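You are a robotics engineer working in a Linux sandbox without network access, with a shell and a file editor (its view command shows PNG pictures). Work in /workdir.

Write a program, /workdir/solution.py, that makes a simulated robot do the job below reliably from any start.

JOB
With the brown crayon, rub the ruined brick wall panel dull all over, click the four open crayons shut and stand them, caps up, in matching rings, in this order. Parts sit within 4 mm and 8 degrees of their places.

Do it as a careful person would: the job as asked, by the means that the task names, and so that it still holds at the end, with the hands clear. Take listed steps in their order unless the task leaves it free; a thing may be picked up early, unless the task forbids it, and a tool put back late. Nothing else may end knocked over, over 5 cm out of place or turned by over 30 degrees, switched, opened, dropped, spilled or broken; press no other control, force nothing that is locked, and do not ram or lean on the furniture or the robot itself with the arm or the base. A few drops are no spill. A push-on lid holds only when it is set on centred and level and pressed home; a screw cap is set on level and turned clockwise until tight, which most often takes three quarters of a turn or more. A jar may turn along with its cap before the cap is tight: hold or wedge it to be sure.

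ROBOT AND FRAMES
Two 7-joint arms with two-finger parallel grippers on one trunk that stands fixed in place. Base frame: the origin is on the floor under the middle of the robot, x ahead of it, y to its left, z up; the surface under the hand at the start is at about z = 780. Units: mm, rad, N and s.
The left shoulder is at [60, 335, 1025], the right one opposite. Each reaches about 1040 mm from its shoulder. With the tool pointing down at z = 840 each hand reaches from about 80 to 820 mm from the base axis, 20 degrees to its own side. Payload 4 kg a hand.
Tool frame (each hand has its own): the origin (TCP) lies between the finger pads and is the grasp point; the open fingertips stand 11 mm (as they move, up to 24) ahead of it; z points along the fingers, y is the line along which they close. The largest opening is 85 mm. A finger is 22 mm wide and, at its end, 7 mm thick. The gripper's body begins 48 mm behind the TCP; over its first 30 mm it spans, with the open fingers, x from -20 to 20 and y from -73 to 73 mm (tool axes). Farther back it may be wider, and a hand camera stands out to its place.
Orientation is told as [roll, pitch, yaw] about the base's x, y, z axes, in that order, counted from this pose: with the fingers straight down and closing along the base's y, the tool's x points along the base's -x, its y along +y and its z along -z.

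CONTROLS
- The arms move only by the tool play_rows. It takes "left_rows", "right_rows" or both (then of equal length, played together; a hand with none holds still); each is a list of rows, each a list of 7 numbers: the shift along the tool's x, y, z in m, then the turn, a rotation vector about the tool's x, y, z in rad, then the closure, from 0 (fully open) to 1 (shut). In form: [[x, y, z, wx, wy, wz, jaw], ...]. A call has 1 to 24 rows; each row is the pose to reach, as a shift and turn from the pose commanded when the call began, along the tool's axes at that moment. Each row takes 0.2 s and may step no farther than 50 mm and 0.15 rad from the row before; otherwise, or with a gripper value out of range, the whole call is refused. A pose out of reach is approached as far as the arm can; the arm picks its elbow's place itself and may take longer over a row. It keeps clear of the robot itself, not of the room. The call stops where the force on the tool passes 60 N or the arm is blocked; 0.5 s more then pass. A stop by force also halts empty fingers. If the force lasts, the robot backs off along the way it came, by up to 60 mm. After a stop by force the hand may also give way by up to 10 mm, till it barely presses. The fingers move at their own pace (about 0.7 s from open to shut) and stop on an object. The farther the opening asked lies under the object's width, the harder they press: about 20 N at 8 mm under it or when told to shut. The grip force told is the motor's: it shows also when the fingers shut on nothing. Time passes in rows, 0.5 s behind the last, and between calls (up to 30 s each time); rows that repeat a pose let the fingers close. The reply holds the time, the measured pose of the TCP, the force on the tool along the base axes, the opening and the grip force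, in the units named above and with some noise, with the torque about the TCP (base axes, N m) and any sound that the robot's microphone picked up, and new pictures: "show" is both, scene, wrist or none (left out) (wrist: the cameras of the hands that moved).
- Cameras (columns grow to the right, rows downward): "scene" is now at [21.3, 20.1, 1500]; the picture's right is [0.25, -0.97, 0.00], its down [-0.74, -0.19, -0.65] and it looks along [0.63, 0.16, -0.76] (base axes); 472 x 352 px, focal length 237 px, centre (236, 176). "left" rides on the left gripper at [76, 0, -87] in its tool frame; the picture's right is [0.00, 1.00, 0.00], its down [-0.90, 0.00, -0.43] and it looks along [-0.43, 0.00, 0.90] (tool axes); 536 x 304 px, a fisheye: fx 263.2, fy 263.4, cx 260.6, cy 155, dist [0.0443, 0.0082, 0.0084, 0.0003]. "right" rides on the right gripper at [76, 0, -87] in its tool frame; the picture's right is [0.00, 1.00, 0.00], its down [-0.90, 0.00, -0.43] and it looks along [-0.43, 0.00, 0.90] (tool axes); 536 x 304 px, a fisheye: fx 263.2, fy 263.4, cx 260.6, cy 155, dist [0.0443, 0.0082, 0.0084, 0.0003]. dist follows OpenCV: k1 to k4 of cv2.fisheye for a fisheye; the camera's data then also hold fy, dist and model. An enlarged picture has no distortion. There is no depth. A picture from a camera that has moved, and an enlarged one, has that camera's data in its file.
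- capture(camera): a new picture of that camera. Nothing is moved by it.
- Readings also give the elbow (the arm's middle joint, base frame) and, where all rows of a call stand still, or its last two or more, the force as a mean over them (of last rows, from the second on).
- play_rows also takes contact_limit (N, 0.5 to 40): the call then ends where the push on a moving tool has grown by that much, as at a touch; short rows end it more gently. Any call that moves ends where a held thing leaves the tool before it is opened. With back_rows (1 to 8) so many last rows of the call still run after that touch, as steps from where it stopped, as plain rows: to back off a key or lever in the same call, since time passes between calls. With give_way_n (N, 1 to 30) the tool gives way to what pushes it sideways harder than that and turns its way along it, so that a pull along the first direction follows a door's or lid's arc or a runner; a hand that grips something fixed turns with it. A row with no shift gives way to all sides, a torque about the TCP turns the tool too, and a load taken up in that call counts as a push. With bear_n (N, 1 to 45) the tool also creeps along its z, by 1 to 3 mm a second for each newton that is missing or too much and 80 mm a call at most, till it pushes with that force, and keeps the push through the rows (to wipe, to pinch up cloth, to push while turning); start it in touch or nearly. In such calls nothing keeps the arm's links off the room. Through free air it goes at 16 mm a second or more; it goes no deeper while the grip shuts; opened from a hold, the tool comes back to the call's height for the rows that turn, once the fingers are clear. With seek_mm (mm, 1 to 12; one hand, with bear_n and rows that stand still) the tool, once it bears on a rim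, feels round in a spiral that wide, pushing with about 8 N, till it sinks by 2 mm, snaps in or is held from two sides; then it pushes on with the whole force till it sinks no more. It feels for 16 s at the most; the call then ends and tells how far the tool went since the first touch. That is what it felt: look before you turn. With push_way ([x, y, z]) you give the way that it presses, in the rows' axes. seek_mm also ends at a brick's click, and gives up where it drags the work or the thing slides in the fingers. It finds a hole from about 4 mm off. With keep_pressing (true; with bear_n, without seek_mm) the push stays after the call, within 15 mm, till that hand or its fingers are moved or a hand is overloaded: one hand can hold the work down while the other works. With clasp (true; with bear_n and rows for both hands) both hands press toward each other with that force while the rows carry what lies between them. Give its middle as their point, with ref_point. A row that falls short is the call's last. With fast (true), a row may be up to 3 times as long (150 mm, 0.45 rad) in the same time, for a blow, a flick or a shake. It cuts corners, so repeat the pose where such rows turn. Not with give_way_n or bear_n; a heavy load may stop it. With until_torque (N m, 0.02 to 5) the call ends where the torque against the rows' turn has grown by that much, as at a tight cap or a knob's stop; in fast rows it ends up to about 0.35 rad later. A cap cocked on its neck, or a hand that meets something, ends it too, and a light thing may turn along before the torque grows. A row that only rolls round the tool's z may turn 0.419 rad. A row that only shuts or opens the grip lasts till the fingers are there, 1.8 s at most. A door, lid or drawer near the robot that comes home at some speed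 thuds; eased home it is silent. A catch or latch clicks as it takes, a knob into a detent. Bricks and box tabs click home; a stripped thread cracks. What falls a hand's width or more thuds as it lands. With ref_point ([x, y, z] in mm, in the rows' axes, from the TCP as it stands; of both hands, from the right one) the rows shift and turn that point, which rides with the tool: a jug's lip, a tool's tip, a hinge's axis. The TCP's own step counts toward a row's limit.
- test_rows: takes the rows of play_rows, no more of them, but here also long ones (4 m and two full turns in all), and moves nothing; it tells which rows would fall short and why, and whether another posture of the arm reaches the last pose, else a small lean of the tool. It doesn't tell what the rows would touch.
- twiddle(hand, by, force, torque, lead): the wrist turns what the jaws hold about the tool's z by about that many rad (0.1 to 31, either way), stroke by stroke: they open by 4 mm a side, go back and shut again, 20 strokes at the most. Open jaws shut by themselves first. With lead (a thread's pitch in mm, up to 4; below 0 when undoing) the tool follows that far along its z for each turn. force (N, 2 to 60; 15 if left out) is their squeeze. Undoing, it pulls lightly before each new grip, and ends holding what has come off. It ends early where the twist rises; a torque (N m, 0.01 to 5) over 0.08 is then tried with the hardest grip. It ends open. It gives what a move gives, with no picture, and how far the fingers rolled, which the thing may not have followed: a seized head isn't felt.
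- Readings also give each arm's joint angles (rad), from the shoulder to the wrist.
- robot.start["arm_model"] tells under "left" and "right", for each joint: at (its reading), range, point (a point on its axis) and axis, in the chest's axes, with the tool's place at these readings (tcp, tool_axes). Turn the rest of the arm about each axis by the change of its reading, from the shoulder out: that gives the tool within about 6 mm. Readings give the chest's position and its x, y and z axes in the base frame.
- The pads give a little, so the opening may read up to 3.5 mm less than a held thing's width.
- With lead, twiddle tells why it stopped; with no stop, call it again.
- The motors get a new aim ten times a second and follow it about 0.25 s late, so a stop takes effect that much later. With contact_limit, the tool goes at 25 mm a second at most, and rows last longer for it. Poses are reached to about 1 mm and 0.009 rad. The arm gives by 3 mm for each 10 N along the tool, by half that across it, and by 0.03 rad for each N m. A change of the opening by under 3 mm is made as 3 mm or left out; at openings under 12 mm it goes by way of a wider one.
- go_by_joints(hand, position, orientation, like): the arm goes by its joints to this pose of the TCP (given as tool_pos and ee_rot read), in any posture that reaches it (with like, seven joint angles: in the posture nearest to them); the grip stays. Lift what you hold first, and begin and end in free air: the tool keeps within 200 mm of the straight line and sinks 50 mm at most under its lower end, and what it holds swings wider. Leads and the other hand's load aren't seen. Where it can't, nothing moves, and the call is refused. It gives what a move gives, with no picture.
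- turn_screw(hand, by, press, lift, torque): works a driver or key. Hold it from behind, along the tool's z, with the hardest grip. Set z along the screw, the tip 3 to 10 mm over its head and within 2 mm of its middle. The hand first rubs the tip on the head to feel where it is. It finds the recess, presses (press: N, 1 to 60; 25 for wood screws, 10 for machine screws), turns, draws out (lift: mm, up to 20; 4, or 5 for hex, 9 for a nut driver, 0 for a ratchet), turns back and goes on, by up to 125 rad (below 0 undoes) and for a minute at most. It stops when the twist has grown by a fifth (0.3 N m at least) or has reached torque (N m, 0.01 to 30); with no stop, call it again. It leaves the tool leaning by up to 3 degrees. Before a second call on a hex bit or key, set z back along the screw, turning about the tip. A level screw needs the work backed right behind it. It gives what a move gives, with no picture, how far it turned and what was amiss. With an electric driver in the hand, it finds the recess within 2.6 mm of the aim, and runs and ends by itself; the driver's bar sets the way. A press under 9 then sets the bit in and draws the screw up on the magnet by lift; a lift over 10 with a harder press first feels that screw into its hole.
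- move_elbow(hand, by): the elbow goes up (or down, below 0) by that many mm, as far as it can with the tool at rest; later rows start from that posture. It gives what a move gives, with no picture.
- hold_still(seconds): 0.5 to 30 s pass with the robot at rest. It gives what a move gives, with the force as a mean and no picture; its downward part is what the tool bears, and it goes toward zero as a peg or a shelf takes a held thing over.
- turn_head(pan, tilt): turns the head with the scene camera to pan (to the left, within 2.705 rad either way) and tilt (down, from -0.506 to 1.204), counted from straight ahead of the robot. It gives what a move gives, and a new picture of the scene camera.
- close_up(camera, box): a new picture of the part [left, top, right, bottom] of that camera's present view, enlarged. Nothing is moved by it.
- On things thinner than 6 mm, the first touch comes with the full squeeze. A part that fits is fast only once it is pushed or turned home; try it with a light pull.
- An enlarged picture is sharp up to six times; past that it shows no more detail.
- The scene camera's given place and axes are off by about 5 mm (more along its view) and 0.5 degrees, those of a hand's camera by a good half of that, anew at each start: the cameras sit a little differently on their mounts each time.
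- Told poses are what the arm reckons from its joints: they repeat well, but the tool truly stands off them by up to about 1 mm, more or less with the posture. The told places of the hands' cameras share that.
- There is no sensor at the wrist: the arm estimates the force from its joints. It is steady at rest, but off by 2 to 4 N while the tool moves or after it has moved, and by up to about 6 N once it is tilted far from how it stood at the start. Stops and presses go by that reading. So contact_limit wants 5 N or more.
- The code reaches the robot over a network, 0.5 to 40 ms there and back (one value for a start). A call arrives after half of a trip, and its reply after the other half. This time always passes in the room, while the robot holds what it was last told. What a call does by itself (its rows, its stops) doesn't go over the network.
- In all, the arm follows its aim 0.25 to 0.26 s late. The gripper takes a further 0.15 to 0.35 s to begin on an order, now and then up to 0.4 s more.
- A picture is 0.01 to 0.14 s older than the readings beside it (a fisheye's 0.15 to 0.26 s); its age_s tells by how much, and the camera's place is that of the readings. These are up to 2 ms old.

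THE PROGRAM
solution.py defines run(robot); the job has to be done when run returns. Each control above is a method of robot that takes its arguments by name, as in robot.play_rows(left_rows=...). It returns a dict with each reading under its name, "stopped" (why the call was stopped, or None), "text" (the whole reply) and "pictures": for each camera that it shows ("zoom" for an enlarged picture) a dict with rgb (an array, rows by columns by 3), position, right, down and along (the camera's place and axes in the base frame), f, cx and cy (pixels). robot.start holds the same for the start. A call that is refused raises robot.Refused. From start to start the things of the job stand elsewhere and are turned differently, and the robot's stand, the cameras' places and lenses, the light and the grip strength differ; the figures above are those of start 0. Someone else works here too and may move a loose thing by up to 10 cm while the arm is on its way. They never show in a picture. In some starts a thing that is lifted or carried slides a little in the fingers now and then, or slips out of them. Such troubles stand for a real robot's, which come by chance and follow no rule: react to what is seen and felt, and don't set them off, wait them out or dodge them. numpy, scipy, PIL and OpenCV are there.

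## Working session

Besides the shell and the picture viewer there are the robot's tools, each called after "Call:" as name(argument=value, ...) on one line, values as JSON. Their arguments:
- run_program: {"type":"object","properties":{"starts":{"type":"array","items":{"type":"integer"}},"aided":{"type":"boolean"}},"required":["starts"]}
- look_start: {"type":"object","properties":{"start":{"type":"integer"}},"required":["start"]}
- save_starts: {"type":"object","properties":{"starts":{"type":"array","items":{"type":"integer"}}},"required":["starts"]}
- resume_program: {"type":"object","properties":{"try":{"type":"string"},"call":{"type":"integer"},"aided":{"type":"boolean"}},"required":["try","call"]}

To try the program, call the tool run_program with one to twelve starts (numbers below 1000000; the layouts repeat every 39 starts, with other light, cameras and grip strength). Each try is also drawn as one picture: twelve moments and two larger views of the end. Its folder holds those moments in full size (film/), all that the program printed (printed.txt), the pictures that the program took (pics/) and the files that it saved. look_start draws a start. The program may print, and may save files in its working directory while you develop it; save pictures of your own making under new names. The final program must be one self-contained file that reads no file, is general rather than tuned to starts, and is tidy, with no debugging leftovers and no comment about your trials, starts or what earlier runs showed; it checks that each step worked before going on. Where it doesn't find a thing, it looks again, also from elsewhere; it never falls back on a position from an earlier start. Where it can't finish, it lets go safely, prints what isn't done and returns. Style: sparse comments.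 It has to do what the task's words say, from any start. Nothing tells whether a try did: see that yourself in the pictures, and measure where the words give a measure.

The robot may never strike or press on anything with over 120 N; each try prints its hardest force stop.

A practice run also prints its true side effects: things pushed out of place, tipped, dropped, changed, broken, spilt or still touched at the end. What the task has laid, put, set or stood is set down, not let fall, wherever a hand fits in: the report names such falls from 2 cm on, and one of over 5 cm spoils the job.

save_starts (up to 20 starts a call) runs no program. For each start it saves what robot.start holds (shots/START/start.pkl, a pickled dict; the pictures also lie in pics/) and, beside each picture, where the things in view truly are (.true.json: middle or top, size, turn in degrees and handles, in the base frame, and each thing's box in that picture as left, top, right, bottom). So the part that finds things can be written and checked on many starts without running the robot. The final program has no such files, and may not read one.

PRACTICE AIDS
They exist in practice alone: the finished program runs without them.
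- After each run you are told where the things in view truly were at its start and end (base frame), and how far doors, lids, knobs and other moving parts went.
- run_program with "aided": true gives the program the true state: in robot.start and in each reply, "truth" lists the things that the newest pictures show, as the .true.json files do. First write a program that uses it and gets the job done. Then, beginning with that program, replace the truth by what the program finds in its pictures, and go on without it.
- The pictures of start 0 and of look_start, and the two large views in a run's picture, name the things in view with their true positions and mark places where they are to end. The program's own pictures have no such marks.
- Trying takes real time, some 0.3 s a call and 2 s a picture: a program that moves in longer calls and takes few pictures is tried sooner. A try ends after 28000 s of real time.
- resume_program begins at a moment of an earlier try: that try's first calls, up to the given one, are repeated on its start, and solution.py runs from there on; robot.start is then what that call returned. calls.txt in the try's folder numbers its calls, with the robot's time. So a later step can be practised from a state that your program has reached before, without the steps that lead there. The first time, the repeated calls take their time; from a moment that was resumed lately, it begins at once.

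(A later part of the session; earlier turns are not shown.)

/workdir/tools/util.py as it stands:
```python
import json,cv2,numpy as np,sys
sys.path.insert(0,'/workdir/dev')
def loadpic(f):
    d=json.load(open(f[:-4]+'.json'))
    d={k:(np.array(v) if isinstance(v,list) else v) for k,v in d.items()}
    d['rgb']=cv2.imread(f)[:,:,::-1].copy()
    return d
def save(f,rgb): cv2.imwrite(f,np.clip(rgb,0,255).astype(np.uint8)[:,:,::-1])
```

```bash
cd /workdir && cat dev/log.py && cat tools/lib.py && grep -v "spot\|NOT FOUND" runs/022_start4/printed.txt | cut -c1-220 | sed -n 60,260p
```

```text
# ================= development logging
import pickle, time, traceback
np.set_printoptions(precision=1, suppress=True, linewidth=200)
LOG = []
TRUE = {}; FRESH = {}
NAMES = {'panel': 'ruined brick wall panel', 'stand': 'crayon stand'}
def tname(n): return NAMES.get(n, n.replace(' cap', ' crayon cap'))
def say(job, *a): print(f"[{job.ncall} {job.readings['clock']:.0f}s]", *a)
_call = Job.call
def call(self, control, **kw):
    self.ncall = getattr(self, 'ncall', 0) + 1
    r = _call(self, control, **kw)
    for t in r.get('truth') or []: TRUE[t['name']] = t; FRESH[t['name']] = self.ncall
    if r.get('heard'): say(self, 'heard', r['heard'])
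    if r.get('stopped') and 'contact_limit' not in kw: say(self, 'STOP', r['stopped'])
    if control == 'test_rows' and 'every row is in reach' not in r['text'].lower(): say(self, 'noreach', r['text'][:150].replace('\n', ' '))
    return r
Job.call = call
def rod_err(rod, R=np.eye(3)):
    t = TRUE.get(tname(rod.name))
    if not t: return ''
    k = TRUE.get(rod.colour + ' crayon twist knob') if rod.kind != 'cap' else None
    return f"err {R.T @ (rod.centre - t['centre'])}" + (f" axerr {R.T @ (rod.axis - k['axis']) * 57}" if k else f" tilt {t['tilt']}/{math.degrees(math.acos(abs(rod.axis[2]))):.0f} yaw {t['yaw']}")
def wrap(cls, name, after=None, before=None):
    f = getattr(cls, name)
    def g(self, *a, **k):
        if before: before(self, *a, **k)
        r = f(self, *a, **k)
        if after: after(self, r, *a, **k)
        return r
    setattr(cls, name, g)
def thing_err(job, name, hand):
    th = job.places.get(name); t = TRUE.get(tname(name))
    if th is None or name in job.doubted: return 'NOT FOUND'
    if isinstance(th, Rod): return f"{th.centre} {'UP' if th.upright else round(math.degrees(bearing(th.axis)))} " + rod_err(th, hand.rot)
    return f"{th.centre} " + (f"{math.degrees(th.angle):.1f}" if name == 'panel' else '') + (f" err {(th.centre - t['centre'])[:2]}" if t else '')
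wrap(Job, 'spot', lambda j, r, name, hand, w: say(j, 'spot', hand.name, name, thing_err(j, name, hand)))
wrap(Job, 'look_again', lambda j, r, hand, name: say(j, 'look', hand.name, name, r, thing_err(j, name, hand)))
wrap(Job, 'panel_stays', lambda j, r, hand: say(j, 'stays', r, thing_err(j, 'panel', hand)))
wrap(Job, 'close_on', lambda j, r, hand, rod, grip: say(j, 'took', hand.name, rod.name, 'roll', grip.roll, 'gap', hand.gap, hand.reading('gripper_force'), hand.held.centre, hand.held.axis * 10, 'q', hand.reading('joint angles')))
wrap(Hand, 'calibrate', lambda h, r: say(h.job, 'calib', h.name, h.camera_shift, 'q', h.reading('joint angles')))
wrap(Hand, 'feel', lambda h, r, p, R, *a: say(h.job, '  feel', h.name, bool(r['stopped']), 'short', h.pos - p, 'z', round(h.pos[2], 1), 'F', h.before, h.reading('ft_force'), f"mouth {h.job.mouth():.1f} FL {h.job.left.reading('ft_force')}" if h.job.left.held and h.job.right.held else ''))
BEAR = []
wrap(Hand, 'bear', lambda h, r, poses, f, **k: BEAR.append(f"{h.pos[2]:.1f}/{h.reading('ft_force')[2]:.0f}"))
def flush(h, *a):
    if BEAR: say(h.job, '  bear', ' '.join(BEAR)); BEAR.clear()
wrap(Hand, 'lift', before=flush)
def pre(h, *a): h.before = h.reading('ft_force')
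wrap(Hand, 'feel', before=pre)
for n in ('rub', 'cap', 'stand_up', 'let_go', 'lay'):
    wrap(Job, n, before=lambda j, *a, n=n: say(j, '==', n, getattr(a[0], 'name', a[0]) if a else ''))
def vkey(v):
    return ({k: x for k, x in v.data.items() if k != 'rgb'}, int(np.asarray(v.data['rgb'])[::16, ::16].astype(int).sum()), v.eye,
            v.rgb.sum((0, 1), dtype=float) * 255 / np.asarray(v.data['rgb'], float).sum((0, 1)))
_find_rods = find_rods
def find_rods(view, area, colour, kind, panel=None):
    r = _find_rods(view, area, colour, kind, panel)
    n = tname(Rod(colour, kind, X, X).name)
    LOG.append(('find', vkey(view), area, colour, kind, panel and panel.__dict__, TRUE.get(n) if FRESH.get(n, -9) >= JOB.ncall - 8 else None, JOB.ncall))
    return r
_fit_held = fit_held
CHEAT = True
def true_held(held, p, R):
    t = TRUE.get(tname(held.name))
    if not t or FRESH.get(t['name'], -9) < JOB.ncall - 1: return None
    ax = R @ held.axis
    k = TRUE.get(held.colour + ' crayon twist knob') if held.kind != 'cap' else None
    if k and FRESH[k['name']] >= JOB.ncall - 1: a = np.array(k['axis'], float)
    else:
        ti, ya = math.radians(t['tilt']), math.radians(t['yaw'])
        cands = [s * (math.sin(ti) * level(ya + q * math.pi / 2) + math.cos(ti) * UP) for s in (1, -1) for q in range(4)]
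        a = max(cands, key=lambda c: c @ ax)
        if held.kind != 'cap' and abs(a @ ax) < 0.9: a = ax
    return replace(held, centre=np.array(t['centre'], float), axis=unit(a)).carried(R.T, -R.T @ p)
def diff(a, b):
    """slide, sink at the pads, lateral, tilt, swing"""
    sink = np.cross(b.axis, Y); s = (PAD_MIDDLE - b.centre) @ b.axis
    d = a.at(s) - b.at(s)
    return np.array([d @ b.axis, d @ sink, d[1], 57.3 * (a.axis - b.axis) @ sink, 57.3 * (a.axis - b.axis)[1]])
def fit_held(held, p, R, views, search=True):
    score, new = _fit_held(held, p, R, views, search)
    true = true_held(held, p, R)
    note = f"prior-true {diff(held, true)} fit-true {diff(new, true)}" if true else f"fit-prior {diff(new, held)}"
    if KEEP: LOG.append(('held', held.__dict__, p, R, [vkey(v) for v in views], search, true and true.__dict__, JOB.ncall))
    if CHEAT and true and (score < 0.3 or np.abs(diff(new, true) / [2.5, 2, 2, 2.5, 2.5]).max() > 1):
        note += ' CHEAT'; new = true; s0 = score; score = 1.0; note += f' {s0:.2f}'
    say(JOB, f"   held {held.name} n{len(views)} sc {score:.2f}", note, (TRUE.get('brown crayon stick') or {}).get('now', '') if held.colour == 'brown' else '')
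    return score, new
_fit_ring = fit_ring
def fit_ring(view, centre, colour):
    score, new = _fit_ring(view, centre, colour)
    LOG.append(('ring', vkey(view), centre, colour, TRUE.get('crayon stand'), JOB.ncall))
    print(f"   ring {colour} sc {score:.2f} {new} d {new - centre}")
    return score, new
KEEP = True
RESUME = None
def enc(t): return t and (type(t).__name__, t.__dict__)
def dec(t): return t and globals()[t[0]](**t[1])
def checkpoint(j):
    st = dict(places={k: enc(v) for k, v in j.places.items()}, blocked=[enc(b) for b in j.blocked],
              views=[(v.data, v.eye) for v in j.table_views],
              hands=[dict(jaw=h.jaw, lens=h.lens, camera_shift=h.camera_shift, gains=h.gains) for h in j.hands], held=[enc(h.held) for h in j.hands],
              strokes=[j.strokes[h] for h in j.hands], rubbed=[h.name for h in j.rubbed], plain={k: getattr(j, k) for k in ('doubted', 'shut', 'stood', 'ncall')})
    pickle.dump(st, open(f'ck_{j.ncall}.pkl', 'wb'))
def restore(robot, f):
    st = pickle.load(open(f, 'rb'))
    robot.start['pictures'] = dict(left=None, right=None)
    j = Job(robot)
    j.places = {k: dec(v) for k, v in st['places'].items()}; j.blocked = [dec(b) for b in st['blocked']]
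    j.table_views = [View(d, e - np.array(d['position'])) for d, e in st['views']]
    for h, d, held, n in zip(j.hands, st['hands'], st['held'], st['strokes']):
        h.__dict__.update(d); h.held = dec(held); j.strokes[h] = n
    j.rubbed = {h for h in j.hands if h.name in st['rubbed']}; j.__dict__.update(st['plain'])
    return j
for n in ('rub', 'cap', 'stand_up', 'look_at_stand'):
    wrap(Job, n, before=lambda j, *a: checkpoint(j))
def tweak(job): pass
def run(robot):
    global JOB
    if RESUME: JOB = restore(robot, RESUME)
    else: JOB = Job(robot); JOB.ncall = 0
    try:
        tweak(JOB)
        JOB.work()
    except (Exception, SystemExit):
        traceback.print_exc(file=__import__('sys').stdout, limit=-3)
    say(JOB, 'END', [h.name for h in JOB.rubbed], JOB.shut, JOB.stood)
    if KEEP: pickle.dump(LOG, open('log.pkl', 'wb'))
import sys,pickle,time,glob
sys.path[:0]=['/workdir/tools','/workdir/dev']
exec(''.join(open('/workdir/src/'+f).read() for f in ('a_geometry.py','b_vision.py','c_things.py')))
from util import loadpic, save
np.set_printoptions(precision=2,suppress=True,linewidth=170)
def held_logs(run):
    out=[]
    for e in pickle.load(open(f'/workdir/runs/{run}/log.pkl','rb')):
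        if e[0]!='held': continue
        _,h,p,R,vs,search,T=e
        views=[]
        for data,eye,gl,gr in vs:
            v=View(data,eye-np.array(data['position']),1.0); views.append(v)
        out.append((Rod(**h),p,R,views,search,T))
    return out
def true_rod(rod,T):
    n=rod.name.replace(' cap',' crayon cap'); t=T.get(n)
    if not t: return None
    k=T.get(rod.colour+' crayon twist knob')
    ax=np.array(k['axis'],float) if k and rod.kind!='cap' else rod.axis
    return replace(rod,centre=np.array(t['centre'],float),axis=unit(ax))
def draw(view,pts,img,col,sc=1):
    for u,v in view.pixel(pts): cv2.circle(img,(int(round((u+.5)*sc-.5)),int(round((v+.5)*sc-.5))),1,col,-1)
_IDX={}
def getview(run,key):
    data,chk,eye,gains=key
    if run not in _IDX:
        _IDX[run]={int(cv2.imread(f)[::16,::16].astype(int).sum()):f for f in glob.glob(f'/workdir/runs/{run}/pics/*.png')}
    f=_IDX[run][chk]
    v=View(dict(data,rgb=cv2.imread(f)[:,:,::-1].copy()),eye-np.array(data['position']),gains); v.file=f
    return v
def logs(run,kind): return [e[1:] for e in pickle.load(open(f'/workdir/runs/{run}/log.pkl','rb')) if e[0]==kind]
[244 589s] == lay left
[248 600s]    held brown crayon n1 sc 0.89 prior-true [-0.3 -0.1  0.8  2.3 -0.7] fit-true [ 1.  -0.6 -0.   2.1 -0. ] 11.5
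[250 603s]   feel left True short [ 0.4 -0.5 13.8] z 806.4 F [-1.4  2.2  0.9] [-1.4  2.5  1.4] 
[254 608s] == cap brown
[262 619s] look right brown cap False [ 675.8 -257.8  793.5] 84 err [-19.   43.4  32.3] tilt 0/90 yaw -90.0
[275 643s] look right brown cap True [ 633.5 -291.2  806. ] UP err [-2.8 -0.3  2.4] tilt 0/0 yaw -90.0
[279 649s]   feel right False short [-0.1  0.  -0.8] z 824.2 F [-0.6  2.8  1.3] [2.2 3.  1.3] 
[281 652s] took right brown cap roll 0.0 gap 14.7 35.9 [ 4.5 -0.  19.8] [ 6.4 -0.   7.7] q [ 0.2  0.6 -0.1  2.   1.9  0.4  0.8]
[287 663s] look left brown crayon True [371.2  51.1 787.5] -180 err [ 0.8  0.1 -0.5] axerr [-0.  -0.2 -0. ]
[291 670s]   feel left True short [-0.4 -0.6  7.4] z 803.4 F [-1.  -0.2 -0.6] [-0.2 -0.4  1.1] 
[294 674s] took left brown crayon roll 0.0 gap 14.1 35.5 [ 0.1  0.  16.8] [10. -0.  0.] q [ 0.2  0.7 -0.8  1.9  0.6  0.8  1.8]
[299 685s]    held brown crayon n2 sc 0.82 prior-true [ 0.7 -0.4  0.3  0.2  0. ] fit-true [ 2.3 -1.3  0.6  0.5 -0. ] 11.5
[299 685s]    held brown cap n2 sc 1.00 prior-true [-0.   3.   0.1  0.  -0. ] fit-true [ 1.9  2.7  0.  -0.3 -0. ] CHEAT 0.50 11.5
[303 688s]    held brown crayon n2 sc 0.89 prior-true [ 1.6 -0.8  0.1  0.5  0. ] fit-true [ 1.4 -0.9  0.4  0.7  0. ] 11.5
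[303 688s]    held brown cap n2 sc 0.83 prior-true [ 0.  -0.2 -0.2 -0.4  0.1] fit-true [ 0.1 -1.2 -0.1 -0.9  0. ] 11.5
[307 693s]   feel right False short [ 0.5 -0.3  0.4] z 839.6 F [ 2.2 -2.5  2.4] [ 1.7 -0.6  0.9] mouth 46.3 FL [-0.9  1.6  0.2]
[308 695s]   feel right False short [ 0.  -0.3 -0.1] z 839.2 F [ 1.7 -0.6  0.9] [ 4.  -1.8  2.5] mouth 34.3 FL [-2.   3.2  1.3]
[309 696s] heard snap
[309 696s]   feel right True short [  0.4 -21.5  -0.3] z 839.1 F [ 4.  -1.8  2.5] [2.6 0.2 0.6] mouth 33.4 FL [-2.2  1.4  1.6]
[310 698s] heard pop
[312 701s] == lay left
[317 713s]    held brown crayon n1 sc 0.66 prior-true [ 1.  -1.9  0.6  0.6  0.2] fit-true [ 1.6 -1.   0.3  0.4  0.5] 11.5
[319 716s]   feel left True short [ 0.3 -0.4 15.2] z 805.2 F [-1.1  1.2 -0.7] [-0.8  0.4  1.5] 
[323 721s] == cap yellow
[326 729s] noreach right hand would fall short: row 8, 9, 10, 11, 12 (row 8: joint 7 at its end (1 is at the shoulder); short by 14.0 mm and 1.536 rad; another posture o
[330 736s] look right yellow crayon True [ 775.1 -270.   793.5] -90 err [-0.   0.1  0.5] axerr [-0.  -0.2 -0. ]
[334 744s]   feel right True short [ 0.3 -0.2  8. ] z 810.0 F [1.8 2.5 3.2] [-1.   1.3  2.8] 
[337 748s] took right yellow crayon roll 0.0 gap 14.1 35.7 [ 0.1 -0.  17.8] [-10.   -0.    0.1] q [ 0.1  1.3 -0.2  0.3  0.2  1.6  1.4]
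[337 748s] == lay right
[340 753s]    held yellow crayon n1 sc 0.90 prior-true [-1.2  0.8 -0.2 -0.3 -0.1] fit-true [-0.3  1.2 -1.3  0.6 -0.6] 
[342 756s]   feel right True short [ 0.4 -0.  14.9] z 805.8 F [1.  1.4 0. ] [1.3 2.9 1.7] 
[351 767s] look right yellow cap True [ 700.5 -260.5  793.5] -89 err [ 0.5 -0.5  0.5] tilt 90/90 yaw 90.0
[355 773s]   feel right True short [-0.6  0.6  8.1] z 810.1 F [0.2 1.4 1.5] [2.  1.1 2.8] 
[358 777s] took right yellow cap roll 0.0 gap 14.4 35.7 [ 8.6 -0.  17.4] [10. -0. -0.] q [ 0.3  1.   0.5  1.  -0.4  1.3 -1.5]
[365 792s] look left yellow crayon True [370.1  48.5 787.5] -179 err [-0.1 -0.5 -0.5] axerr [-0.   0.1  0. ]
[369 799s]   feel left True short [ 0.2 -0.5  7.3] z 803.3 F [0.2 0.4 1.3] [-0.3  0.4  1. ] 
[372 803s] took left yellow crayon roll 0.0 gap 14.4 35.9 [ 0.3  0.  17.1] [10.  0. -0.] q [ 0.4  0.6 -0.5  1.9  0.4  0.7  2. ]
[377 812s]    held yellow crayon n2 sc 0.80 prior-true [-0.2  0.1  0.4 -0.2  0.3] fit-true [ 0.5 -0.6  1.2 -1.  -0.3] 
[377 812s]    held yellow cap n2 sc 0.52 prior-true [ 0.4  0.1  0.2 -0.3 -0.8] fit-true [-0.4  0.3  0.2  0.2 -0.7] 
[381 816s]    held yellow crayon n2 sc 0.91 prior-true [ 0.6 -0.8  1.4 -1.2 -0.3] fit-true [ 0.8 -1.1  1.1  0.1  0.1] 
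[381 816s]    held yellow cap n2 sc 0.63 prior-true [-0.9  0.3  0.5  1.4  1.6] fit-true [-0.3 -0.4  0.1  0.4  1.9] 
[383 819s]   feel right False short [0.1 0.4 0.3] z 851.0 F [1.8 2.2 1.4] [0.9 1.9 0.7] mouth 45.8 FL [-1.4  2.6  1. ]
[384 820s]   feel right False short [-0.4 -1.9 -0.7] z 850.1 F [0.9 1.9 0.7] [-0.5  0.   0.8] mouth 36.3 FL [-1.6  4.3  1.6]
[385 822s] heard snap
[385 822s]   feel right True short [ -0.3 -20.9  -1.2] z 849.3 F [-0.5  0.   0.8] [ 0.9 -0.1 -1.8] mouth 34.9 FL [-2.   3.1  2.1]
[388 826s] == lay left
[393 837s]    held yellow crayon n1 sc 0.92 prior-true [-1.  -0.8  0.9  0.5 -0. ] fit-true [-1.3  0.4  0.8  2.2  0. ] 
[395 840s]   feel left True short [-0.2 -0.6 14.5] z 805.3 F [0.8 0.9 0. ] [ 0.1  0.5 -0.8] 
[399 845s] == cap green
[401 845s] noreach right hand would fall short: row 8, 9, 10, 11, 12 (row 8: joint 6, 7 at its end (1 is at the shoulder); short by 5.0 mm and 0.611 rad; another posture
[402 845s] noreach right hand would fall short: row 8, 9, 10, 11, 12 (row 8: joint 6, 7 at its end (1 is at the shoulder); short by 5.0 mm and 0.611 rad; another posture
[406 852s] look right green cap True [514.8 -59.8 793.5] -90 err [ 0.3 -0.3  0.5] tilt 90/90 yaw 90.0
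[410 858s]   feel right True short [ 0.4 -0.5  7.9] z 809.9 F [-0.6  0.7  0.7] [0.1 0.9 2.6] 
[413 862s] took right green cap roll 0.0 gap 14.4 35.7 [ 0.2 -0.  17.6] [-10.   -0.   -0.1] q [ 0.4  0.8 -0.3  1.5  0.2  0.9  0.9]
[413 862s] == lay right
[416 867s]    held green cap n1 sc 1.00 prior-true [-1.  -0.4  0.4 -0.1 17.6] fit-true [ 1.3 -0.7 -0.3  0.2 17.8] CHEAT 0.98 
[418 870s]   feel right True short [ 0.2 -0.3 13.8] z 804.5 F [-0.1  1.7  1.4] [0.1 0.7 2.9] 
[427 884s] look right green cap False [ 370.1 -131.2  787.5] -162 err [-0.1 -0.2 -0.5] tilt 90/90 yaw 18.0
[431 888s] look right green cap True [ 369.7 -130.9  787.5] -161 err [ 0.3  0.2 -0.5] tilt 90/90 yaw 18.0
[436 896s]   feel right True short [-0.3  1.2  7.6] z 803.6 F [-0.8  1.8 -0.1] [ 1.2 -0.1  4.3] 
[439 900s] took right green cap roll 0.0 gap 14.4 36.1 [ 7.7 -0.  17.1] [10.  0. -0.] q [ 0.   0.6 -0.7  2.   0.6  0.7  2.3]
[446 913s] look left green crayon True [499.   65.  793.5] -90 err [0.  1.  0.5] axerr [ 0.  -0.3 -0. ]
[450 920s]   feel left True short [ 0.3 -0.1  7.4] z 809.4 F [ 0.1  0.6 -0.1] [-0.1  0.7  0.7] 
[453 924s] took left green crayon roll 0.0 gap 14.1 35.8 [-0.1  0.  17. ] [10. -0. -0.] q [ 0.5  0.7 -0.1  1.6  0.1  0.9  0.9]
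[458 932s]    held green crayon n2 sc 0.97 prior-true [-0.8  0.6  0.4 -0.2  0.2] fit-true [ 0.9 -0.5  0.7 -0.4 -0.1] 
[458 932s]    held green cap n2 sc 1.00 prior-true [ 0.2 -1.1  0.3 -0.4 -3. ] fit-true [-0.5  0.1  0.6  0.1 -3.6] CHEAT 0.63 
[462 935s]    held green crayon n2 sc 0.94 prior-true [ 0.8 -0.7  0.3 -0.5 -0.2] fit-true [ 0.6 -1.1  0.3 -0.1  0.5] 
[462 935s]    held green cap n2 sc 1.00 prior-true [ 0.4  0.6  0.8 -2.9 -3.1] fit-true [ 0.   0.2  1.  -3.4 -5.4] CHEAT 0.78 
[466 940s]   feel right False short [ 0.2  0.5 -0.3] z 852.0 F [0.  0.1 1.3] [1.6 0.9 1.1] mouth 45.3 FL [-2.5  2.5  0.5]
[467 941s]   feel right True short [ 0.4 -5.9 -0.3] z 851.8 F [1.6 0.9 1.1] [1.9 2.9 0. ] mouth 42.0 FL [-2.   2.7  0.3]
[468 943s]   feel right True short [ -0.  -14.7  -0.8] z 850.8 F [1.9 2.9 0. ] [ 2.7  0.2 -0.3] mouth 34.6 FL [-2.   1.9  1.9]
[470 947s]   feel right False short [ -0.1 -10.1  -1.9] z 849.1 F [ 2.7  3.9 -0.8] [  3.9 -10.5  -0.1] mouth 34.0 FL [-3.6 14.1  2. ]
[472 951s]   feel right False short [  0.1 -11.6  -2.5] z 848.6 F [ 3.2  4.2 -3.6] [  3.6 -14.6  -0.3] mouth 34.0 FL [-3.2 17.1  2.8]
[478 957s]    held green crayon n2 sc 0.96 prior-true [ 0.8 -1.5  0.8  0.7  0.1] fit-true [ 0.7 -1.5  0.8  0.5  0.2] 
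[478 957s]    held green cap n2 sc 0.68 prior-true [ 0.  -0.3 -1.3  2.   6.5] fit-true [-0.4 -0.5 -0.2  0.2  0.7] 
[482 961s]   feel right False short [-0.1 -0.2 -0.9] z 848.7 F [-0.1  1.4  1.2] [2.5 1.6 2.4] mouth 46.3 FL [-1.6  2.7  0.1]
[483 962s]   feel right False short [-0.1 -1.2  0. ] z 849.7 F [2.5 1.6 2.4] [ 1.2 -2.3  1.2] mouth 35.8 FL [-1.6  5.1  1.6]
[484 964s] heard snap
[484 964s]   feel right True short [  0.2 -20.6  -1.3] z 848.3 F [ 1.2 -2.3  1.2] [ 2.8 -1.1 -0.6] mouth 34.9 FL [-2.7  2.7  2.2]
[487 970s] == lay left
[492 981s]    held green crayon n1 sc 1.00 prior-true [-1.3 -1.8  0.1 -0.5  0.5] fit-true [-1.5  0.7  0.4  3.1 -0.1] CHEAT 0.98 
[494 984s]   feel left True short [ 0.3  0.1 14.1] z 805.0 F [ 0.7  0.8 -1. ] [-0.6 -0.2  0. ] 
[498 988s] == cap red
[502 997s] noreach right hand would fall short: row 8, 9, 10, 11, 12 (row 8: joint 7 at its end (1 is at the shoulder); short by 10.0 mm and 0.942 rad; another posture o
[503 997s] noreach right hand would fall short: row 8, 9, 10, 11, 12 (row 8: joint 7 at its end (1 is at the shoulder); short by 10.0 mm and 0.942 rad; another posture o
[507 1003s] look right red cap True [629.8  -9.5 793.5] -90 err [ 0.5 -0.3  0.5] tilt 90/90 yaw 90.0
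[511 1010s]   feel right True short [0.  0.2 8. ] z 810.0 F [-0.2  1.1  1.5] [0.6 0.2 2.6] 
[514 1014s] took right red cap roll 0.0 gap 14.4 35.8 [-0.2 -0.  17.6] [-10.    0.   -0.1] q [ 0.4  1.  -0.2  0.9  0.2  1.2  1. ]
[514 1014s] == lay right
[517 1018s]    held red cap n1 sc 1.00 prior-true [-0.5 -0.6  0.4  0.3 -9.6] fit-true [ 2.3 -1.2 -0.2  1.2 -9.4] CHEAT 0.99 
[519 1021s]   feel right True short [-0.1  0.5 13.9] z 804.4 F [-1.3  1.4  1.9] [0.2 2.2 2.7] 
[528 1036s] look right red cap True [ 368.8 -129.1  787.5] 170 err [ 1.2 -0.1 -0.5] tilt 90/90 yaw -10.0
[532 1042s]   feel right True short [-0.5 -0.3  7.5] z 803.5 F [0.  2.1 1.3] [0.1 2.  3.5] 
[535 1046s] took right red cap roll 0.0 gap 14.4 36.0 [ 7.7  0.  17. ] [10.  0. -0.] q [ 0.2  0.6 -0.6  2.   0.5  0.7  1.9]
[541 1056s] look left red crayon True [554.1  64.9 793.5] -90 err [0.1 0.9 0.5] axerr [0. 0. 0.]
[545 1063s]   feel left True short [-0.4  0.3  7.3] z 809.3 F [ 1.2  0.  -0.3] [1.2 0.6 1.2] 
[548 1067s] took left red crayon roll 0.0 gap 14.1 36.2 [ 0.  -0.  16.9] [10. -0.  0.] q [ 0.5  0.8 -0.   1.4 -0.   1.   1.1]
[553 1074s]    held red crayon n2 sc 0.98 prior-true [-1.  -0.5  0.9 -0.2  0.1] fit-true [ 0.9 -0.6  1.3 -0.2 -0.2] 
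[553 1074s]    held red cap n2 sc 0.68 prior-true [ 1.2 -0.2  0.5 -0.2 -0.2] fit-true [ 0.2 -0.6  0.3 -0.4 -0.4] 
[559 1080s]    held red crayon n2 sc 0.96 prior-true [ 1.1 -1.2  1.5 -0.3 -0.3] fit-true [ 1.1 -1.   1.4 -0.2  0. ] 
[559 1080s]    held red cap n2 sc 0.94 prior-true [-0.4 -0.9 -0.  -0.3  0.1] fit-true [-0.1 -0.9  0.2 -0.5  0.4] 
[563 1084s]   feel right False short [ 0.   0.  -0.1] z 850.3 F [-0.4  2.3  1.5] [1.  0.9 0.3] mouth 46.0 FL [-0.8  1.5  0.9]
[564 1086s]   feel right False short [-0.1 -0.9 -0.3] z 850.0 F [1.  0.9 0.3] [2.2 0.1 1.2] mouth 35.2 FL [-0.8  3.9  0.5]
[565 1087s] heard snap
[565 1087s]   feel right True short [  0.2 -19.9  -0.6] z 849.3 F [2.2 0.1 1.2] [-1.3  0.9 -0.5] mouth 34.1 FL [-2.   2.5  1.4]
[568 1093s] == lay left
[573 1104s]    held red crayon n1 sc 0.99 prior-true [ 0.1 -1.2  0.5  0.   0.2] fit-true [-0.8  0.4  0.5  0.7  0. ] 
[575 1107s]   feel left True short [ 0.7 -1.  13.6] z 805.7 F [ 0.4  0.  -1.2] [-0.9  0.4 -0.8] 
[583 1121s] look left stand True [661.2  94.2 834. ]  err [ 1.2 -0.8]
[583 1121s] == stand_up green
[588 1126s] look left green crayon True [379.8 179.7 787.5] 46 err [ 0.6 -0.  -0.1] axerr [-0.1  0.1 -0.1]
[592 1133s]   feel left True short [0.2 0.2 7.5] z 804.4 F [-0.6  0.   0.4] [-1.1 -0.1  1.9] 
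[595 1136s] took left green crayon roll 0.0 gap 14.4 35.9 [ 3.5  0.  29.2] [-7.1 -0.  -7.1] q [-0.3  0.9 -0.4  1.7 -0.3  1.2  2.5]
   ring green sc 1.00 [683.5 118.7 836. ] d [-2.6 -0.6  2. ]
[599 1143s]    held green crayon n1 sc 0.88 prior-true [ 3.   3.2 -0.8 -1.4 -0.2] fit-true [ 0.1  1.4 -1.1  1.  -0. ] 
   ring green sc 0.88 [682.6 118.7 836.7] d [-0.9 -0.   0.7]
[601 1144s]    held green crayon n1 sc 0.83 prior-true [-0.1  1.7 -1.   1.2  0.2] fit-true [-0.2  1.2 -0.7  0.8  0.2] 
[604 1150s]   feel left True short [-0.1  0.6 10. ] z 882.5 F [ 0.3 -0.3 -1.5] [ 1.  -1.3  2.3] 
[608 1155s] == stand_up yellow
[613 1162s] look left yellow crayon True [360.3 300.3 787.5] 45 err [ 0.6 -0.7 -0.1] axerr [0.2 0.3 0.2]
[617 1169s]   feel left True short [0.1 0.3 7.4] z 804.3 F [-0.5  0.2  0.1] [0.  0.3 0.7] 
[620 1173s] took left yellow crayon roll 0.0 gap 14.4 35.3 [ 3.8  0.  28.9] [-7.1  0.  -7.1] q [-0.6  0.9 -0.4  1.7 -0.1  1.3  2.6]
   ring yellow sc 0.95 [684.5  68.  835.2] d [-1.8 -1.3  1.2]
[624 1179s]    held yellow crayon n1 sc 0.80 prior-true [-0.9  1.4 -0.6  0.2  0.2] fit-true [-0.3  1.  -0.6  0.8  0.3] 
   ring yellow sc 0.80 [683.6  68.8 835.7] d [-0.9  0.7  0.5]
[628 1183s]    held yellow crayon n1 sc 0.74 prior-true [ 0.   0.1 -0.6  0.6  0. ] fit-true [ 0.1  0.4 -0.6  0.4 -0. ] 
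[635 1192s]   feel left True short [ 0.3 -0.2 10.8] z 878.1 F [-0.4 -0.1 -0.3] [0.5 1.3 0.2] 
[639 1198s] == stand_up red
[644 1204s] look left red crayon True [341.2 349.8 787.5] 45 err [ 0.4 -0.3 -0.3] axerr [0.2 0.1 0.2]
[649 1212s]   feel left True short [0.2 0.2 7.4] z 804.3 F [-1.4  0.5  0.3] [-0.9 -0.7  0.7] 
[652 1216s] took left red crayon roll 0.0 gap 14.4 35.5 [ 3.5  0.  29. ] [-7.1  0.  -7.1] q [-0.7  0.9 -0.5  1.7  0.   1.3  2.6]
   ring red sc 1.00 [633.2 118.8 835.9] d [-2.9 -0.4  1.9]
[656 1223s]    held red crayon n1 sc 0.96 prior-true [-0.3  0.8 -0.6 -0.1  0.4] fit-true [-0.1  0.5 -0.7  0.4  0.4] 
   ring red sc 0.88 [632.5 118.7 836.7] d [-0.7 -0.1  0.8]
[658 1224s]    held red crayon n1 sc 0.96 prior-true [ 0.2  0.7 -1.4  0.5  0.2] fit-true [ 0.1  0.6 -1.3  0.8 -0. ] 
[665 1232s]   feel left True short [ 0.7  0.1 28.8] z 897.6 F [ 1.1 -0.5 -2.1] [ 0.2 -0.2 -1.4] 
   ring red sc 0.88 [630.9 118.2 837. ] d [-1.6 -0.4  0.2]
[667 1233s]    held red crayon n1 sc 0.94 prior-true [-0.4  0.1 -0.8 -0.4  0. ] fit-true [-0.3  0.2 -0.4  0.6  0.9] 
   ring red sc 0.88 [631.  118.2 837.4] d [ 0.1 -0.   0.4]
[669 1235s]    held red crayon n1 sc 0.89 prior-true [-0.3  0.9 -0.6  0.2  0.6] fit-true [-0.1  0.4 -1.5  0.1  0.3] 
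[674 1241s]   feel left True short [ 0.3 -0.4 28.8] z 898.2 F [ 1.2 -0.9  0.1] [ 0.5  1.1 -2.3] 
   ring red sc 0.91 [630.1 118.3 837.1] d [-0.8  0.  -0.2]
[676 1242s]    held red crayon n1 sc 0.95 prior-true [-0.2  0.2 -1.3 -1.8  0.1] fit-true [-0.6  0.5 -0.4  0.1  0.7] 
   ring red sc 0.88 [630.7 118.3 836.9] d [ 0.5  0.  -0.2]
[679 1245s]    held red crayon n1 sc 0.92 prior-true [-0.6 -0.1 -0.3  0.1  0.9] fit-true [-0.6  0.  -0.8  0.5  0.6] 
[683 1250s]   feel left True short [-0.1 -0.3 28.3] z 898.4 F [ 1.1 -1.1 -0.2] [0.5 0.3 0.3] 
Trouble: the red crayon did not go into its ring.
[684 1252s] == let_go 
[686 1254s] == lay left
[690 1266s]    held red crayon n1 sc 0.98 prior-true [ 2.7 -0.2  0.1 -0.5  0.7] fit-true [-0.3 -0.8  0.2 -0.4  0.4] 
[692 1269s]   feel left True short [-0.1 -0.7 13.5] z 805.4 F [ 0.4 -0.7 -2.8] [ 0.9 -1.3  0.5] 
[696 1274s] == stand_up red
[701 1279s] look left red crayon True [369.6  48.9 787.5] 180 err [ 0.1  1.1 -0.6] axerr [-0. -0.  0.]
[705 1286s]   feel left True short [-0.4 -0.6  7.1] z 804.0 F [ 1.5 -0.9 -0.9] [ 0.8 -1.6  0.5] 
[708 1290s] took left red crayon roll 0.0 gap 14.4 35.4 [ 3.9 -0.  28.9] [-7.1 -0.  -7.1] q [ 0.7  0.9 -0.9  2.4  1.7  1.4 -2.9]
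   ring red sc 1.00 [631.3 118.5 836.1] d [-4.8 -0.7  2.1]
[712 1300s]    held red crayon n1 sc 0.94 prior-true [-0.9  0.6 -0.6 -0.2  0.4] fit-true [ 0.7  0.2 -0.9  0.5  0.5] 
   ring red sc 0.88 [630.1 118.3 836.9] d [-1.3 -0.1  0.8]
[714 1301s]    held red crayon n1 sc 0.97 prior-true [ 0.8  0.8 -1.2  0.6  0.5] fit-true [ 0.4  0.2 -1.   1.3  0.6] 
[719 1307s]   feel left True short [ 0.1 -0.2 49.6] z 917.9 F [ 0.4 -0.5  0.1] [ 0.2 -0.5 -0.2] 
   ring red sc 0.88 [629.1 117.9 837.2] d [-1.  -0.5  0.3]
[721 1308s]    held red crayon n1 sc 0.94 prior-true [-0.3 -0.1 -1.5  2.5  0.6] fit-true [ 0.2  0.3 -1.8  0.4  0.5] 
   ring red sc 0.88 [629.7 118.1 837.4] d [0.6 0.2 0.2]
[723 1309s]    held red crayon n1 sc 0.93 prior-true [ 0.3  0.8 -1.  -0.   0.4] fit-true [ 0.2  0.4 -1.4  0.5  0.7] 
[730 1316s]   feel left True short [-0.9 -0.1 49.3] z 917.4 F [-0.3  0.3 -0.6] [ 0.3 -0.4  1.9] 
   ring red sc 0.88 [629.4 118.1 837.6] d [-0.3 -0.   0.2]
[732 1317s]    held red crayon n1 sc 0.94 prior-true [ 0.1  0.3 -1.2  0.9  0.9] fit-true [ 0.3  0.5 -1.2  0.3  0.5] 
   ring red sc 0.88 [629.2 117.9 837.6] d [-0.2 -0.2 -0. ]
[734 1319s]    held red crayon n1 sc 1.00 prior-true [ 0.7  0.2 -2.2  0.3 -0. ] fit-true [ 0.6  0.4 -2.2  0.5  0.1] CHEAT 0.91 
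[741 1326s]   feel left True short [ 0.4 -0.4 47.3] z 915.8 F [ 0.9 -0.6 -0.7] [ 0.9 -1.  -1.2] 
Trouble: the red crayon did not go into its ring.
[742 1327s] == let_go 
[744 1329s] == lay left
[748 1339s]    held red crayon n1 sc 0.98 prior-true [ 0.8 -0.8  2.2 -0.3  0.3] fit-true [-0.1 -1.7  1.  -1.4  0.4] 
[750 1342s]   feel left True short [ 0.3 -0.2 11.9] z 805.5 F [ 1.4 -1.  -0.8] [ 0.1 -0.3  0.3] 
[754 1347s] == stand_up red
[759 1352s] look left red crayon True [370.1  49.7 787.5] 180 err [ 0.4  0.3 -0.3] axerr [ 0. -0.  0.]
[763 1359s]   feel left True short [-0.1 -0.7  7. ] z 803.9 F [-0.7 -0.7  0.1] [-0.2 -1.5  0.6] 
[766 1363s] took left red crayon roll 0.0 gap 14.4 36.1 [ 3.6 -0.  28.3] [-7.1  0.  -7.1] q [ 0.8  0.8 -0.8  2.4  1.7  1.3 -2.9]
   ring red sc 1.00 [630.3 117.9 836.2] d [-5.8 -1.3  2.2]
[770 1373s]    held red crayon n1 sc 0.95 prior-true [-0.4  1.  -0.9 -0.4  0.1] fit-true [ 0.9  0.8 -1.2  0.9  0.4] 
   ring red sc 0.88 [629.  117.6 836.9] d [-1.2 -0.3  0.7]
[773 1375s]    held red crayon n1 sc 0.94 prior-true [ 0.4  0.8 -0.9  0.8  0.2] fit-true [-0.2  0.3 -1.2  0.9  0.1] 
[780 1383s]   feel left True short [ 0.8  0.4 47. ] z 915.1 F [ 0.9 -1.4 -0.8] [ 0.8 -1.2 -2.2] 
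   ring red sc 0.88 [628.3 117.9 837.5] d [-0.7  0.3  0.7]
[782 1384s]    held red crayon n1 sc 0.98 prior-true [-0.4  0.4 -1.2  0.4 -0.1] fit-true [ 0.2  0.4 -0.6  0.4 -0.1] 
   ring red sc 0.88 [627.5 117.  837.7] d [-0.8 -0.9  0.2]
[785 1386s]    held red crayon n1 sc 0.94 prior-true [ 0.5  1.  -0.8  0.4  0.2] fit-true [ 0.5  0.8 -1.7  0.7  0.3] 
[789 1390s]   feel left True short [ 0.3  0.1 49.5] z 918.0 F [ 1.3  0.8 -0.7] [ 0.6 -0.2 -0.2] 
   ring red sc 0.88 [627.9 118.  837.5] d [ 0.4  1.  -0.1]
[791 1391s]    held red crayon n1 sc 0.99 prior-true [ 0.2  0.6 -2.1  0.8  0.2] fit-true [-0.2  0.3 -1.   0.3  0.4] 
   ring red sc 0.88 [628.2 117.7 837.6] d [ 0.3 -0.3  0.1]
[793 1393s]    held red crayon n1 sc 0.96 prior-true [-0.5  0.5 -1.1  0.5  0.4] fit-true [-0.1  0.4 -1.1  0.9  0.6] 
[799 1399s]   feel left True short [-0.6 -1.  49.2] z 917.6 F [ 2.   0.5 -0.1] [1.4 0.1 0.1] 
Trouble: the red crayon did not go into its ring.
[800 1400s] == let_go 
[802 1402s] == lay left
[806 1412s]    held red crayon n1 sc 0.99 prior-true [ 2.9 -1.6  1.1  1.   0.5] fit-true [-0.4 -1.2  0.8 -1.  -0.1] 
[808 1415s]   feel left True short [ 0.3 -0.6 13. ] z 804.9 F [ 1.3 -1.3 -0.3] [ 0.5  0.  -0.1] 
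[812 1420s] == stand_up red
[817 1424s] look left red crayon True [369.6  49.4 787.5] -179 err [ 0.   0.6 -0.7] axerr [ 0. -0.  0.]
```

```bash
cd /workdir && ls runs/ && ls runs/022_start4 | head -50 && grep -v "spot\|NOT FOUND" runs/022_start4/printed.txt | cut -c1-330 | sed -n 1,59p
```

```text
003_start1
004_start0
005_start0
006_start0
007_start0
008_start0
009_start1
010_start1
011_start3
012_start3
013_start3
014_start3
015_start0
015_start17
015_start2
015_start20
015_start23
015_start33
015_start5
015_start8
016_start4
017_start4
018_start4
019_start4
020_start4
021_start4
022_start4
calls.txt
ck_1003.pkl
ck_1049.pkl
ck_1096.pkl
ck_1142.pkl
ck_149.pkl
ck_254.pkl
ck_323.pkl
ck_399.pkl
ck_45.pkl
ck_498.pkl
ck_579.pkl
ck_583.pkl
ck_608.pkl
ck_639.pkl
ck_696.pkl
ck_754.pkl
ck_812.pkl
ck_875.pkl
ck_906.pkl
ck_957.pkl
film
film.png
log.pkl
pics
printed.txt
solution.py
[4 13s] calib left [-1.9 -1.4 -0.6] q [ 0.3  0.3 -0.4  2.2  0.2  0.7  2.2]
[10 27s] calib right [ 2.5  0.4 -3. ] q [ 0.3  0.3 -0.4  2.2  0.2  0.7  2.2]
[45 109s] == rub right
[51 120s] look right brown crayon True [ 530.3 -202.6  793.5] 51 err [1.  0.2 1.7] axerr [-0.1 -0.1 -0.1]
[55 127s]   feel right True short [-0.2 -0.7  8.4] z 811.3 F [ 1.7 -1.7  1.1] [ 1.4 -0.2  1.4] 
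[58 131s] took right brown crayon roll 0.0 gap 14.4 36.1 [-18.4  -0.    7.7] [ 7.  -0.   7.1] q [-0.9  1.2 -1.3  2.2 -1.1 -0.4  2.3]
[63 142s] look left panel True [ 662.8 -146.   793. ] 75.8 err [-0.2 -1. ]
[66 150s]   feel left True short [-0.2 -0.   9.8] z 817.1 F [-1.1 -3.  -0.8] [-0.8 -1.5  0.8] 
[68 151s] stays True [ 664.8 -143.2  793. ] 75.9 err [0.8 2.8]
[71 156s]    held brown crayon n1 sc 0.80 prior-true [ 1.5 -0.1 -0.3  0.   0.2] fit-true [-0.   0.5 -0.1 -1.9  0.4] 28.0
[73 159s]   feel right True short [-0.8 -0.3 23.8] z 853.6 F [2.  1.7 1.7] [0.6 3.1 1.3] 
[84 200s]   bear 816.8/16 853.5/6 853.3/4 853.4/8 853.4/4 853.2/4 852.7/5 852.7/7 851.1/5 850.9/3 851.0/4 850.5/6
[86 201s] stays True [ 663.9 -147.   793. ] 75.8 err [-0.1 -1. ]
[87 201s]    held brown crayon n1 sc 0.63 prior-true [ 1.3  0.8  0.3 -0.1  0.8] fit-true [ 0.   1.2  0.1 -0.8 -0. ] 26.0
[89 204s]   feel right True short [-0.8 -0.4 21.6] z 849.9 F [1.4 1.4 1.2] [1.8 0.7 0.9] 
[100 245s]   bear 849.7/3 849.7/7 849.5/6 849.3/4 849.3/5 849.3/6 849.0/4 848.9/5 849.0/4 849.0/8 848.8/5
[102 246s] stays True [ 664. -147.  793.] 75.8 err [-0. -1.]
[103 246s]    held brown crayon n1 sc 1.00 prior-true [-0.1  1.5 -0.7  0.4 -1.3] fit-true [-0.2  2.4 -1.  -1.9  0.2] CHEAT 0.63 25.4
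[105 249s]   feel right True short [ 0.2  0.1 20.5] z 848.7 F [ 0.4  1.5 -1.4] [1.2 1.8 0.6] 
[112 275s]   bear 848.7/4 848.7/5 848.4/7 848.2/5 847.7/4 846.6/5 845.6/6
[114 276s] stays True [ 664.2 -147.4  793. ] 75.8 err [ 0.2 -1.4]
[115 276s]    held brown crayon n1 sc 0.58 prior-true [1.5 0.3 1.1 0.9 1.7] fit-true [-0.1  0.8  0.3 -0.5  0.4] 22.9
[117 279s]   feel right True short [-0.8  0.4 18.9] z 845.1 F [2.7 2.3 1. ] [2.1 2.1 1.2] 
[128 320s]   bear 844.9/6 844.9/4 845.0/5 845.0/2 844.8/4 844.9/4 844.6/6 844.6/5 844.6/5 844.3/5 844.1/5
[130 321s] stays True [ 664.2 -147.4  793. ] 75.7 err [ 0.2 -1.4]
[131 321s]    held brown crayon n1 sc 1.00 prior-true [ 0.5  0.8 -0.2 -0.2 -1.5] fit-true [-19.3   2.6  -0.3  -2.1   0.5] CHEAT 0.00 22.5
[133 324s]   feel right True short [ 0.5  0.4 18.4] z 844.1 F [2.3 3.1 2.1] [ 0.9  1.3 -0.4] 
[136 335s]   bear 842.9/5 841.9/5 841.7/5
[138 336s] stays True [ 664.3 -147.4  793. ] 75.8 err [ 0.3 -1.4]
[139 338s] == lay right
[143 348s]    held brown crayon n1 sc 0.99 prior-true [-0.8 -0.2 -0.3  0.9  1.4] fit-true [-0.3 -1.2 -0.6  1.3  0.1] 20.2
[145 351s]   feel right True short [ 0.5  0.3 15.1] z 806.0 F [0.4 0.8 3.3] [-1.   1.   2.7] 
[149 356s] == rub left
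[155 368s] look left brown crayon True [370.3  49.  787.5] 180 err [ 0.2 -1.  -0.6] axerr [-0.   0.2 -0. ]
[160 376s]   feel left True short [-0.2 -0.2  7.5] z 804.4 F [-1.3 -0.9  0.9] [-0.6  1.3  1.4] 
[163 380s] took left brown crayon roll 0.0 gap 14.4 35.8 [-18.4   0.    7. ] [ 7.1 -0.   7.1] q [ 0.2  1.1 -0.6  1.3  0.   1.5  2.5]
[168 391s] look right panel True [ 664.2 -144.2  793. ] 75.4 err [0.2 1.8]
[171 398s]   feel right True short [ 0.2 -0.3 10.1] z 817.4 F [ 2.1 -0.7  1.6] [ 0.5 -1.1  2.2] 
[173 400s] stays True [ 664.9 -143.6  793. ] 75.2 err [-0.1  2.4]
[176 405s]    held brown crayon n1 sc 0.76 prior-true [ 0.  -1.3 -1.1 -0.1  0.2] fit-true [-0.2 -1.  -0.8 -1.6 -0. ] 20.2
[178 408s]   feel left True short [ 0.2  0.8 15.6] z 846.3 F [-0.3 -2.2 -1.3] [-1.5 -3.3 -0.7] 
[189 449s]   bear 817.3/16 845.8/5 845.7/5 846.0/4 845.7/5 845.6/7 845.6/6 845.5/5 845.6/4 845.7/4 844.8/6 844.8/5
[191 450s] stays True [ 664.7 -143.5  793. ] 75.4 err [-0.3  2.5]
[192 450s]    held brown crayon n1 sc 1.00 prior-true [ 1.1 -1.  -0.6 -1.5 -1. ] fit-true [ 0.4 -0.5 -1.2 -3.4 -0.5] CHEAT 0.65 19.7
[194 454s]   feel left True short [-0.1 -0.6 15.2] z 845.3 F [-1.4 -2.1 -1.5] [-1.3 -2.8 -0.3] 
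[200 476s]   bear 845.2/4 844.6/4 844.1/6 843.6/4 843.2/5 841.7/4
[202 477s] stays True [ 664.8 -143.3  793. ] 75.4 err [-0.2  2.7]
[203 477s]    held brown crayon n1 sc 0.71 prior-true [ 1.3  0.3 -0.7  0.4  2.1] fit-true [ 0.8  0.8 -1.3 -1.5 -0.1] 16.9
[205 480s]   feel left True short [-0.1  0.4 11.9] z 840.8 F [-0.1 -2.2  0.5] [ 0.4 -2.3  0.4] 
[209 495s]   bear 840.7/5 840.7/5 838.0/4 837.1/5
[211 496s] stays True [ 665.  -143.5  793. ] 75.4 err [-0.   2.5]
[212 496s]    held brown crayon n1 sc 0.61 prior-true [ 0.7  1.1 -1.1  0.6 -1.7] fit-true [ 0.5  1.4 -1.1 -1.6  0.1] 13.5
[214 500s]   feel left True short [ 0.5 -0.5  8.1] z 836.0 F [-0.8 -1.7 -0.8] [-1.5 -2.7  0.9] 
[225 541s]   bear 835.8/5 835.7/4 835.8/4 835.9/5 835.7/5 835.8/5 836.0/4 835.7/5 835.8/4 835.8/4 835.7/4
[227 542s] stays True [ 665.4 -143.3  793. ] 75.3 err [0.4 2.7]
[228 542s]    held brown crayon n1 sc 1.00 prior-true [ 1.1  0.8 -0.6 -1.4  1.2] fit-true [ 1.1  1.5 -0.6 -3.3  0. ] CHEAT 0.57 13.2
[230 546s]   feel left True short [0.2 0.5 8.8] z 836.1 F [ 0.4 -2.3 -1.3] [-0.1 -1.   1.1] 
[241 587s]   bear 835.7/6 835.7/4 835.7/6 834.2/5 834.0/6 834.1/4 834.1/4 834.0/4 833.9/4 834.0/4 834.0/5
[243 588s] stays True [ 665.4 -143.2  793. ] 75.4 err [0.4 2.8]
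```

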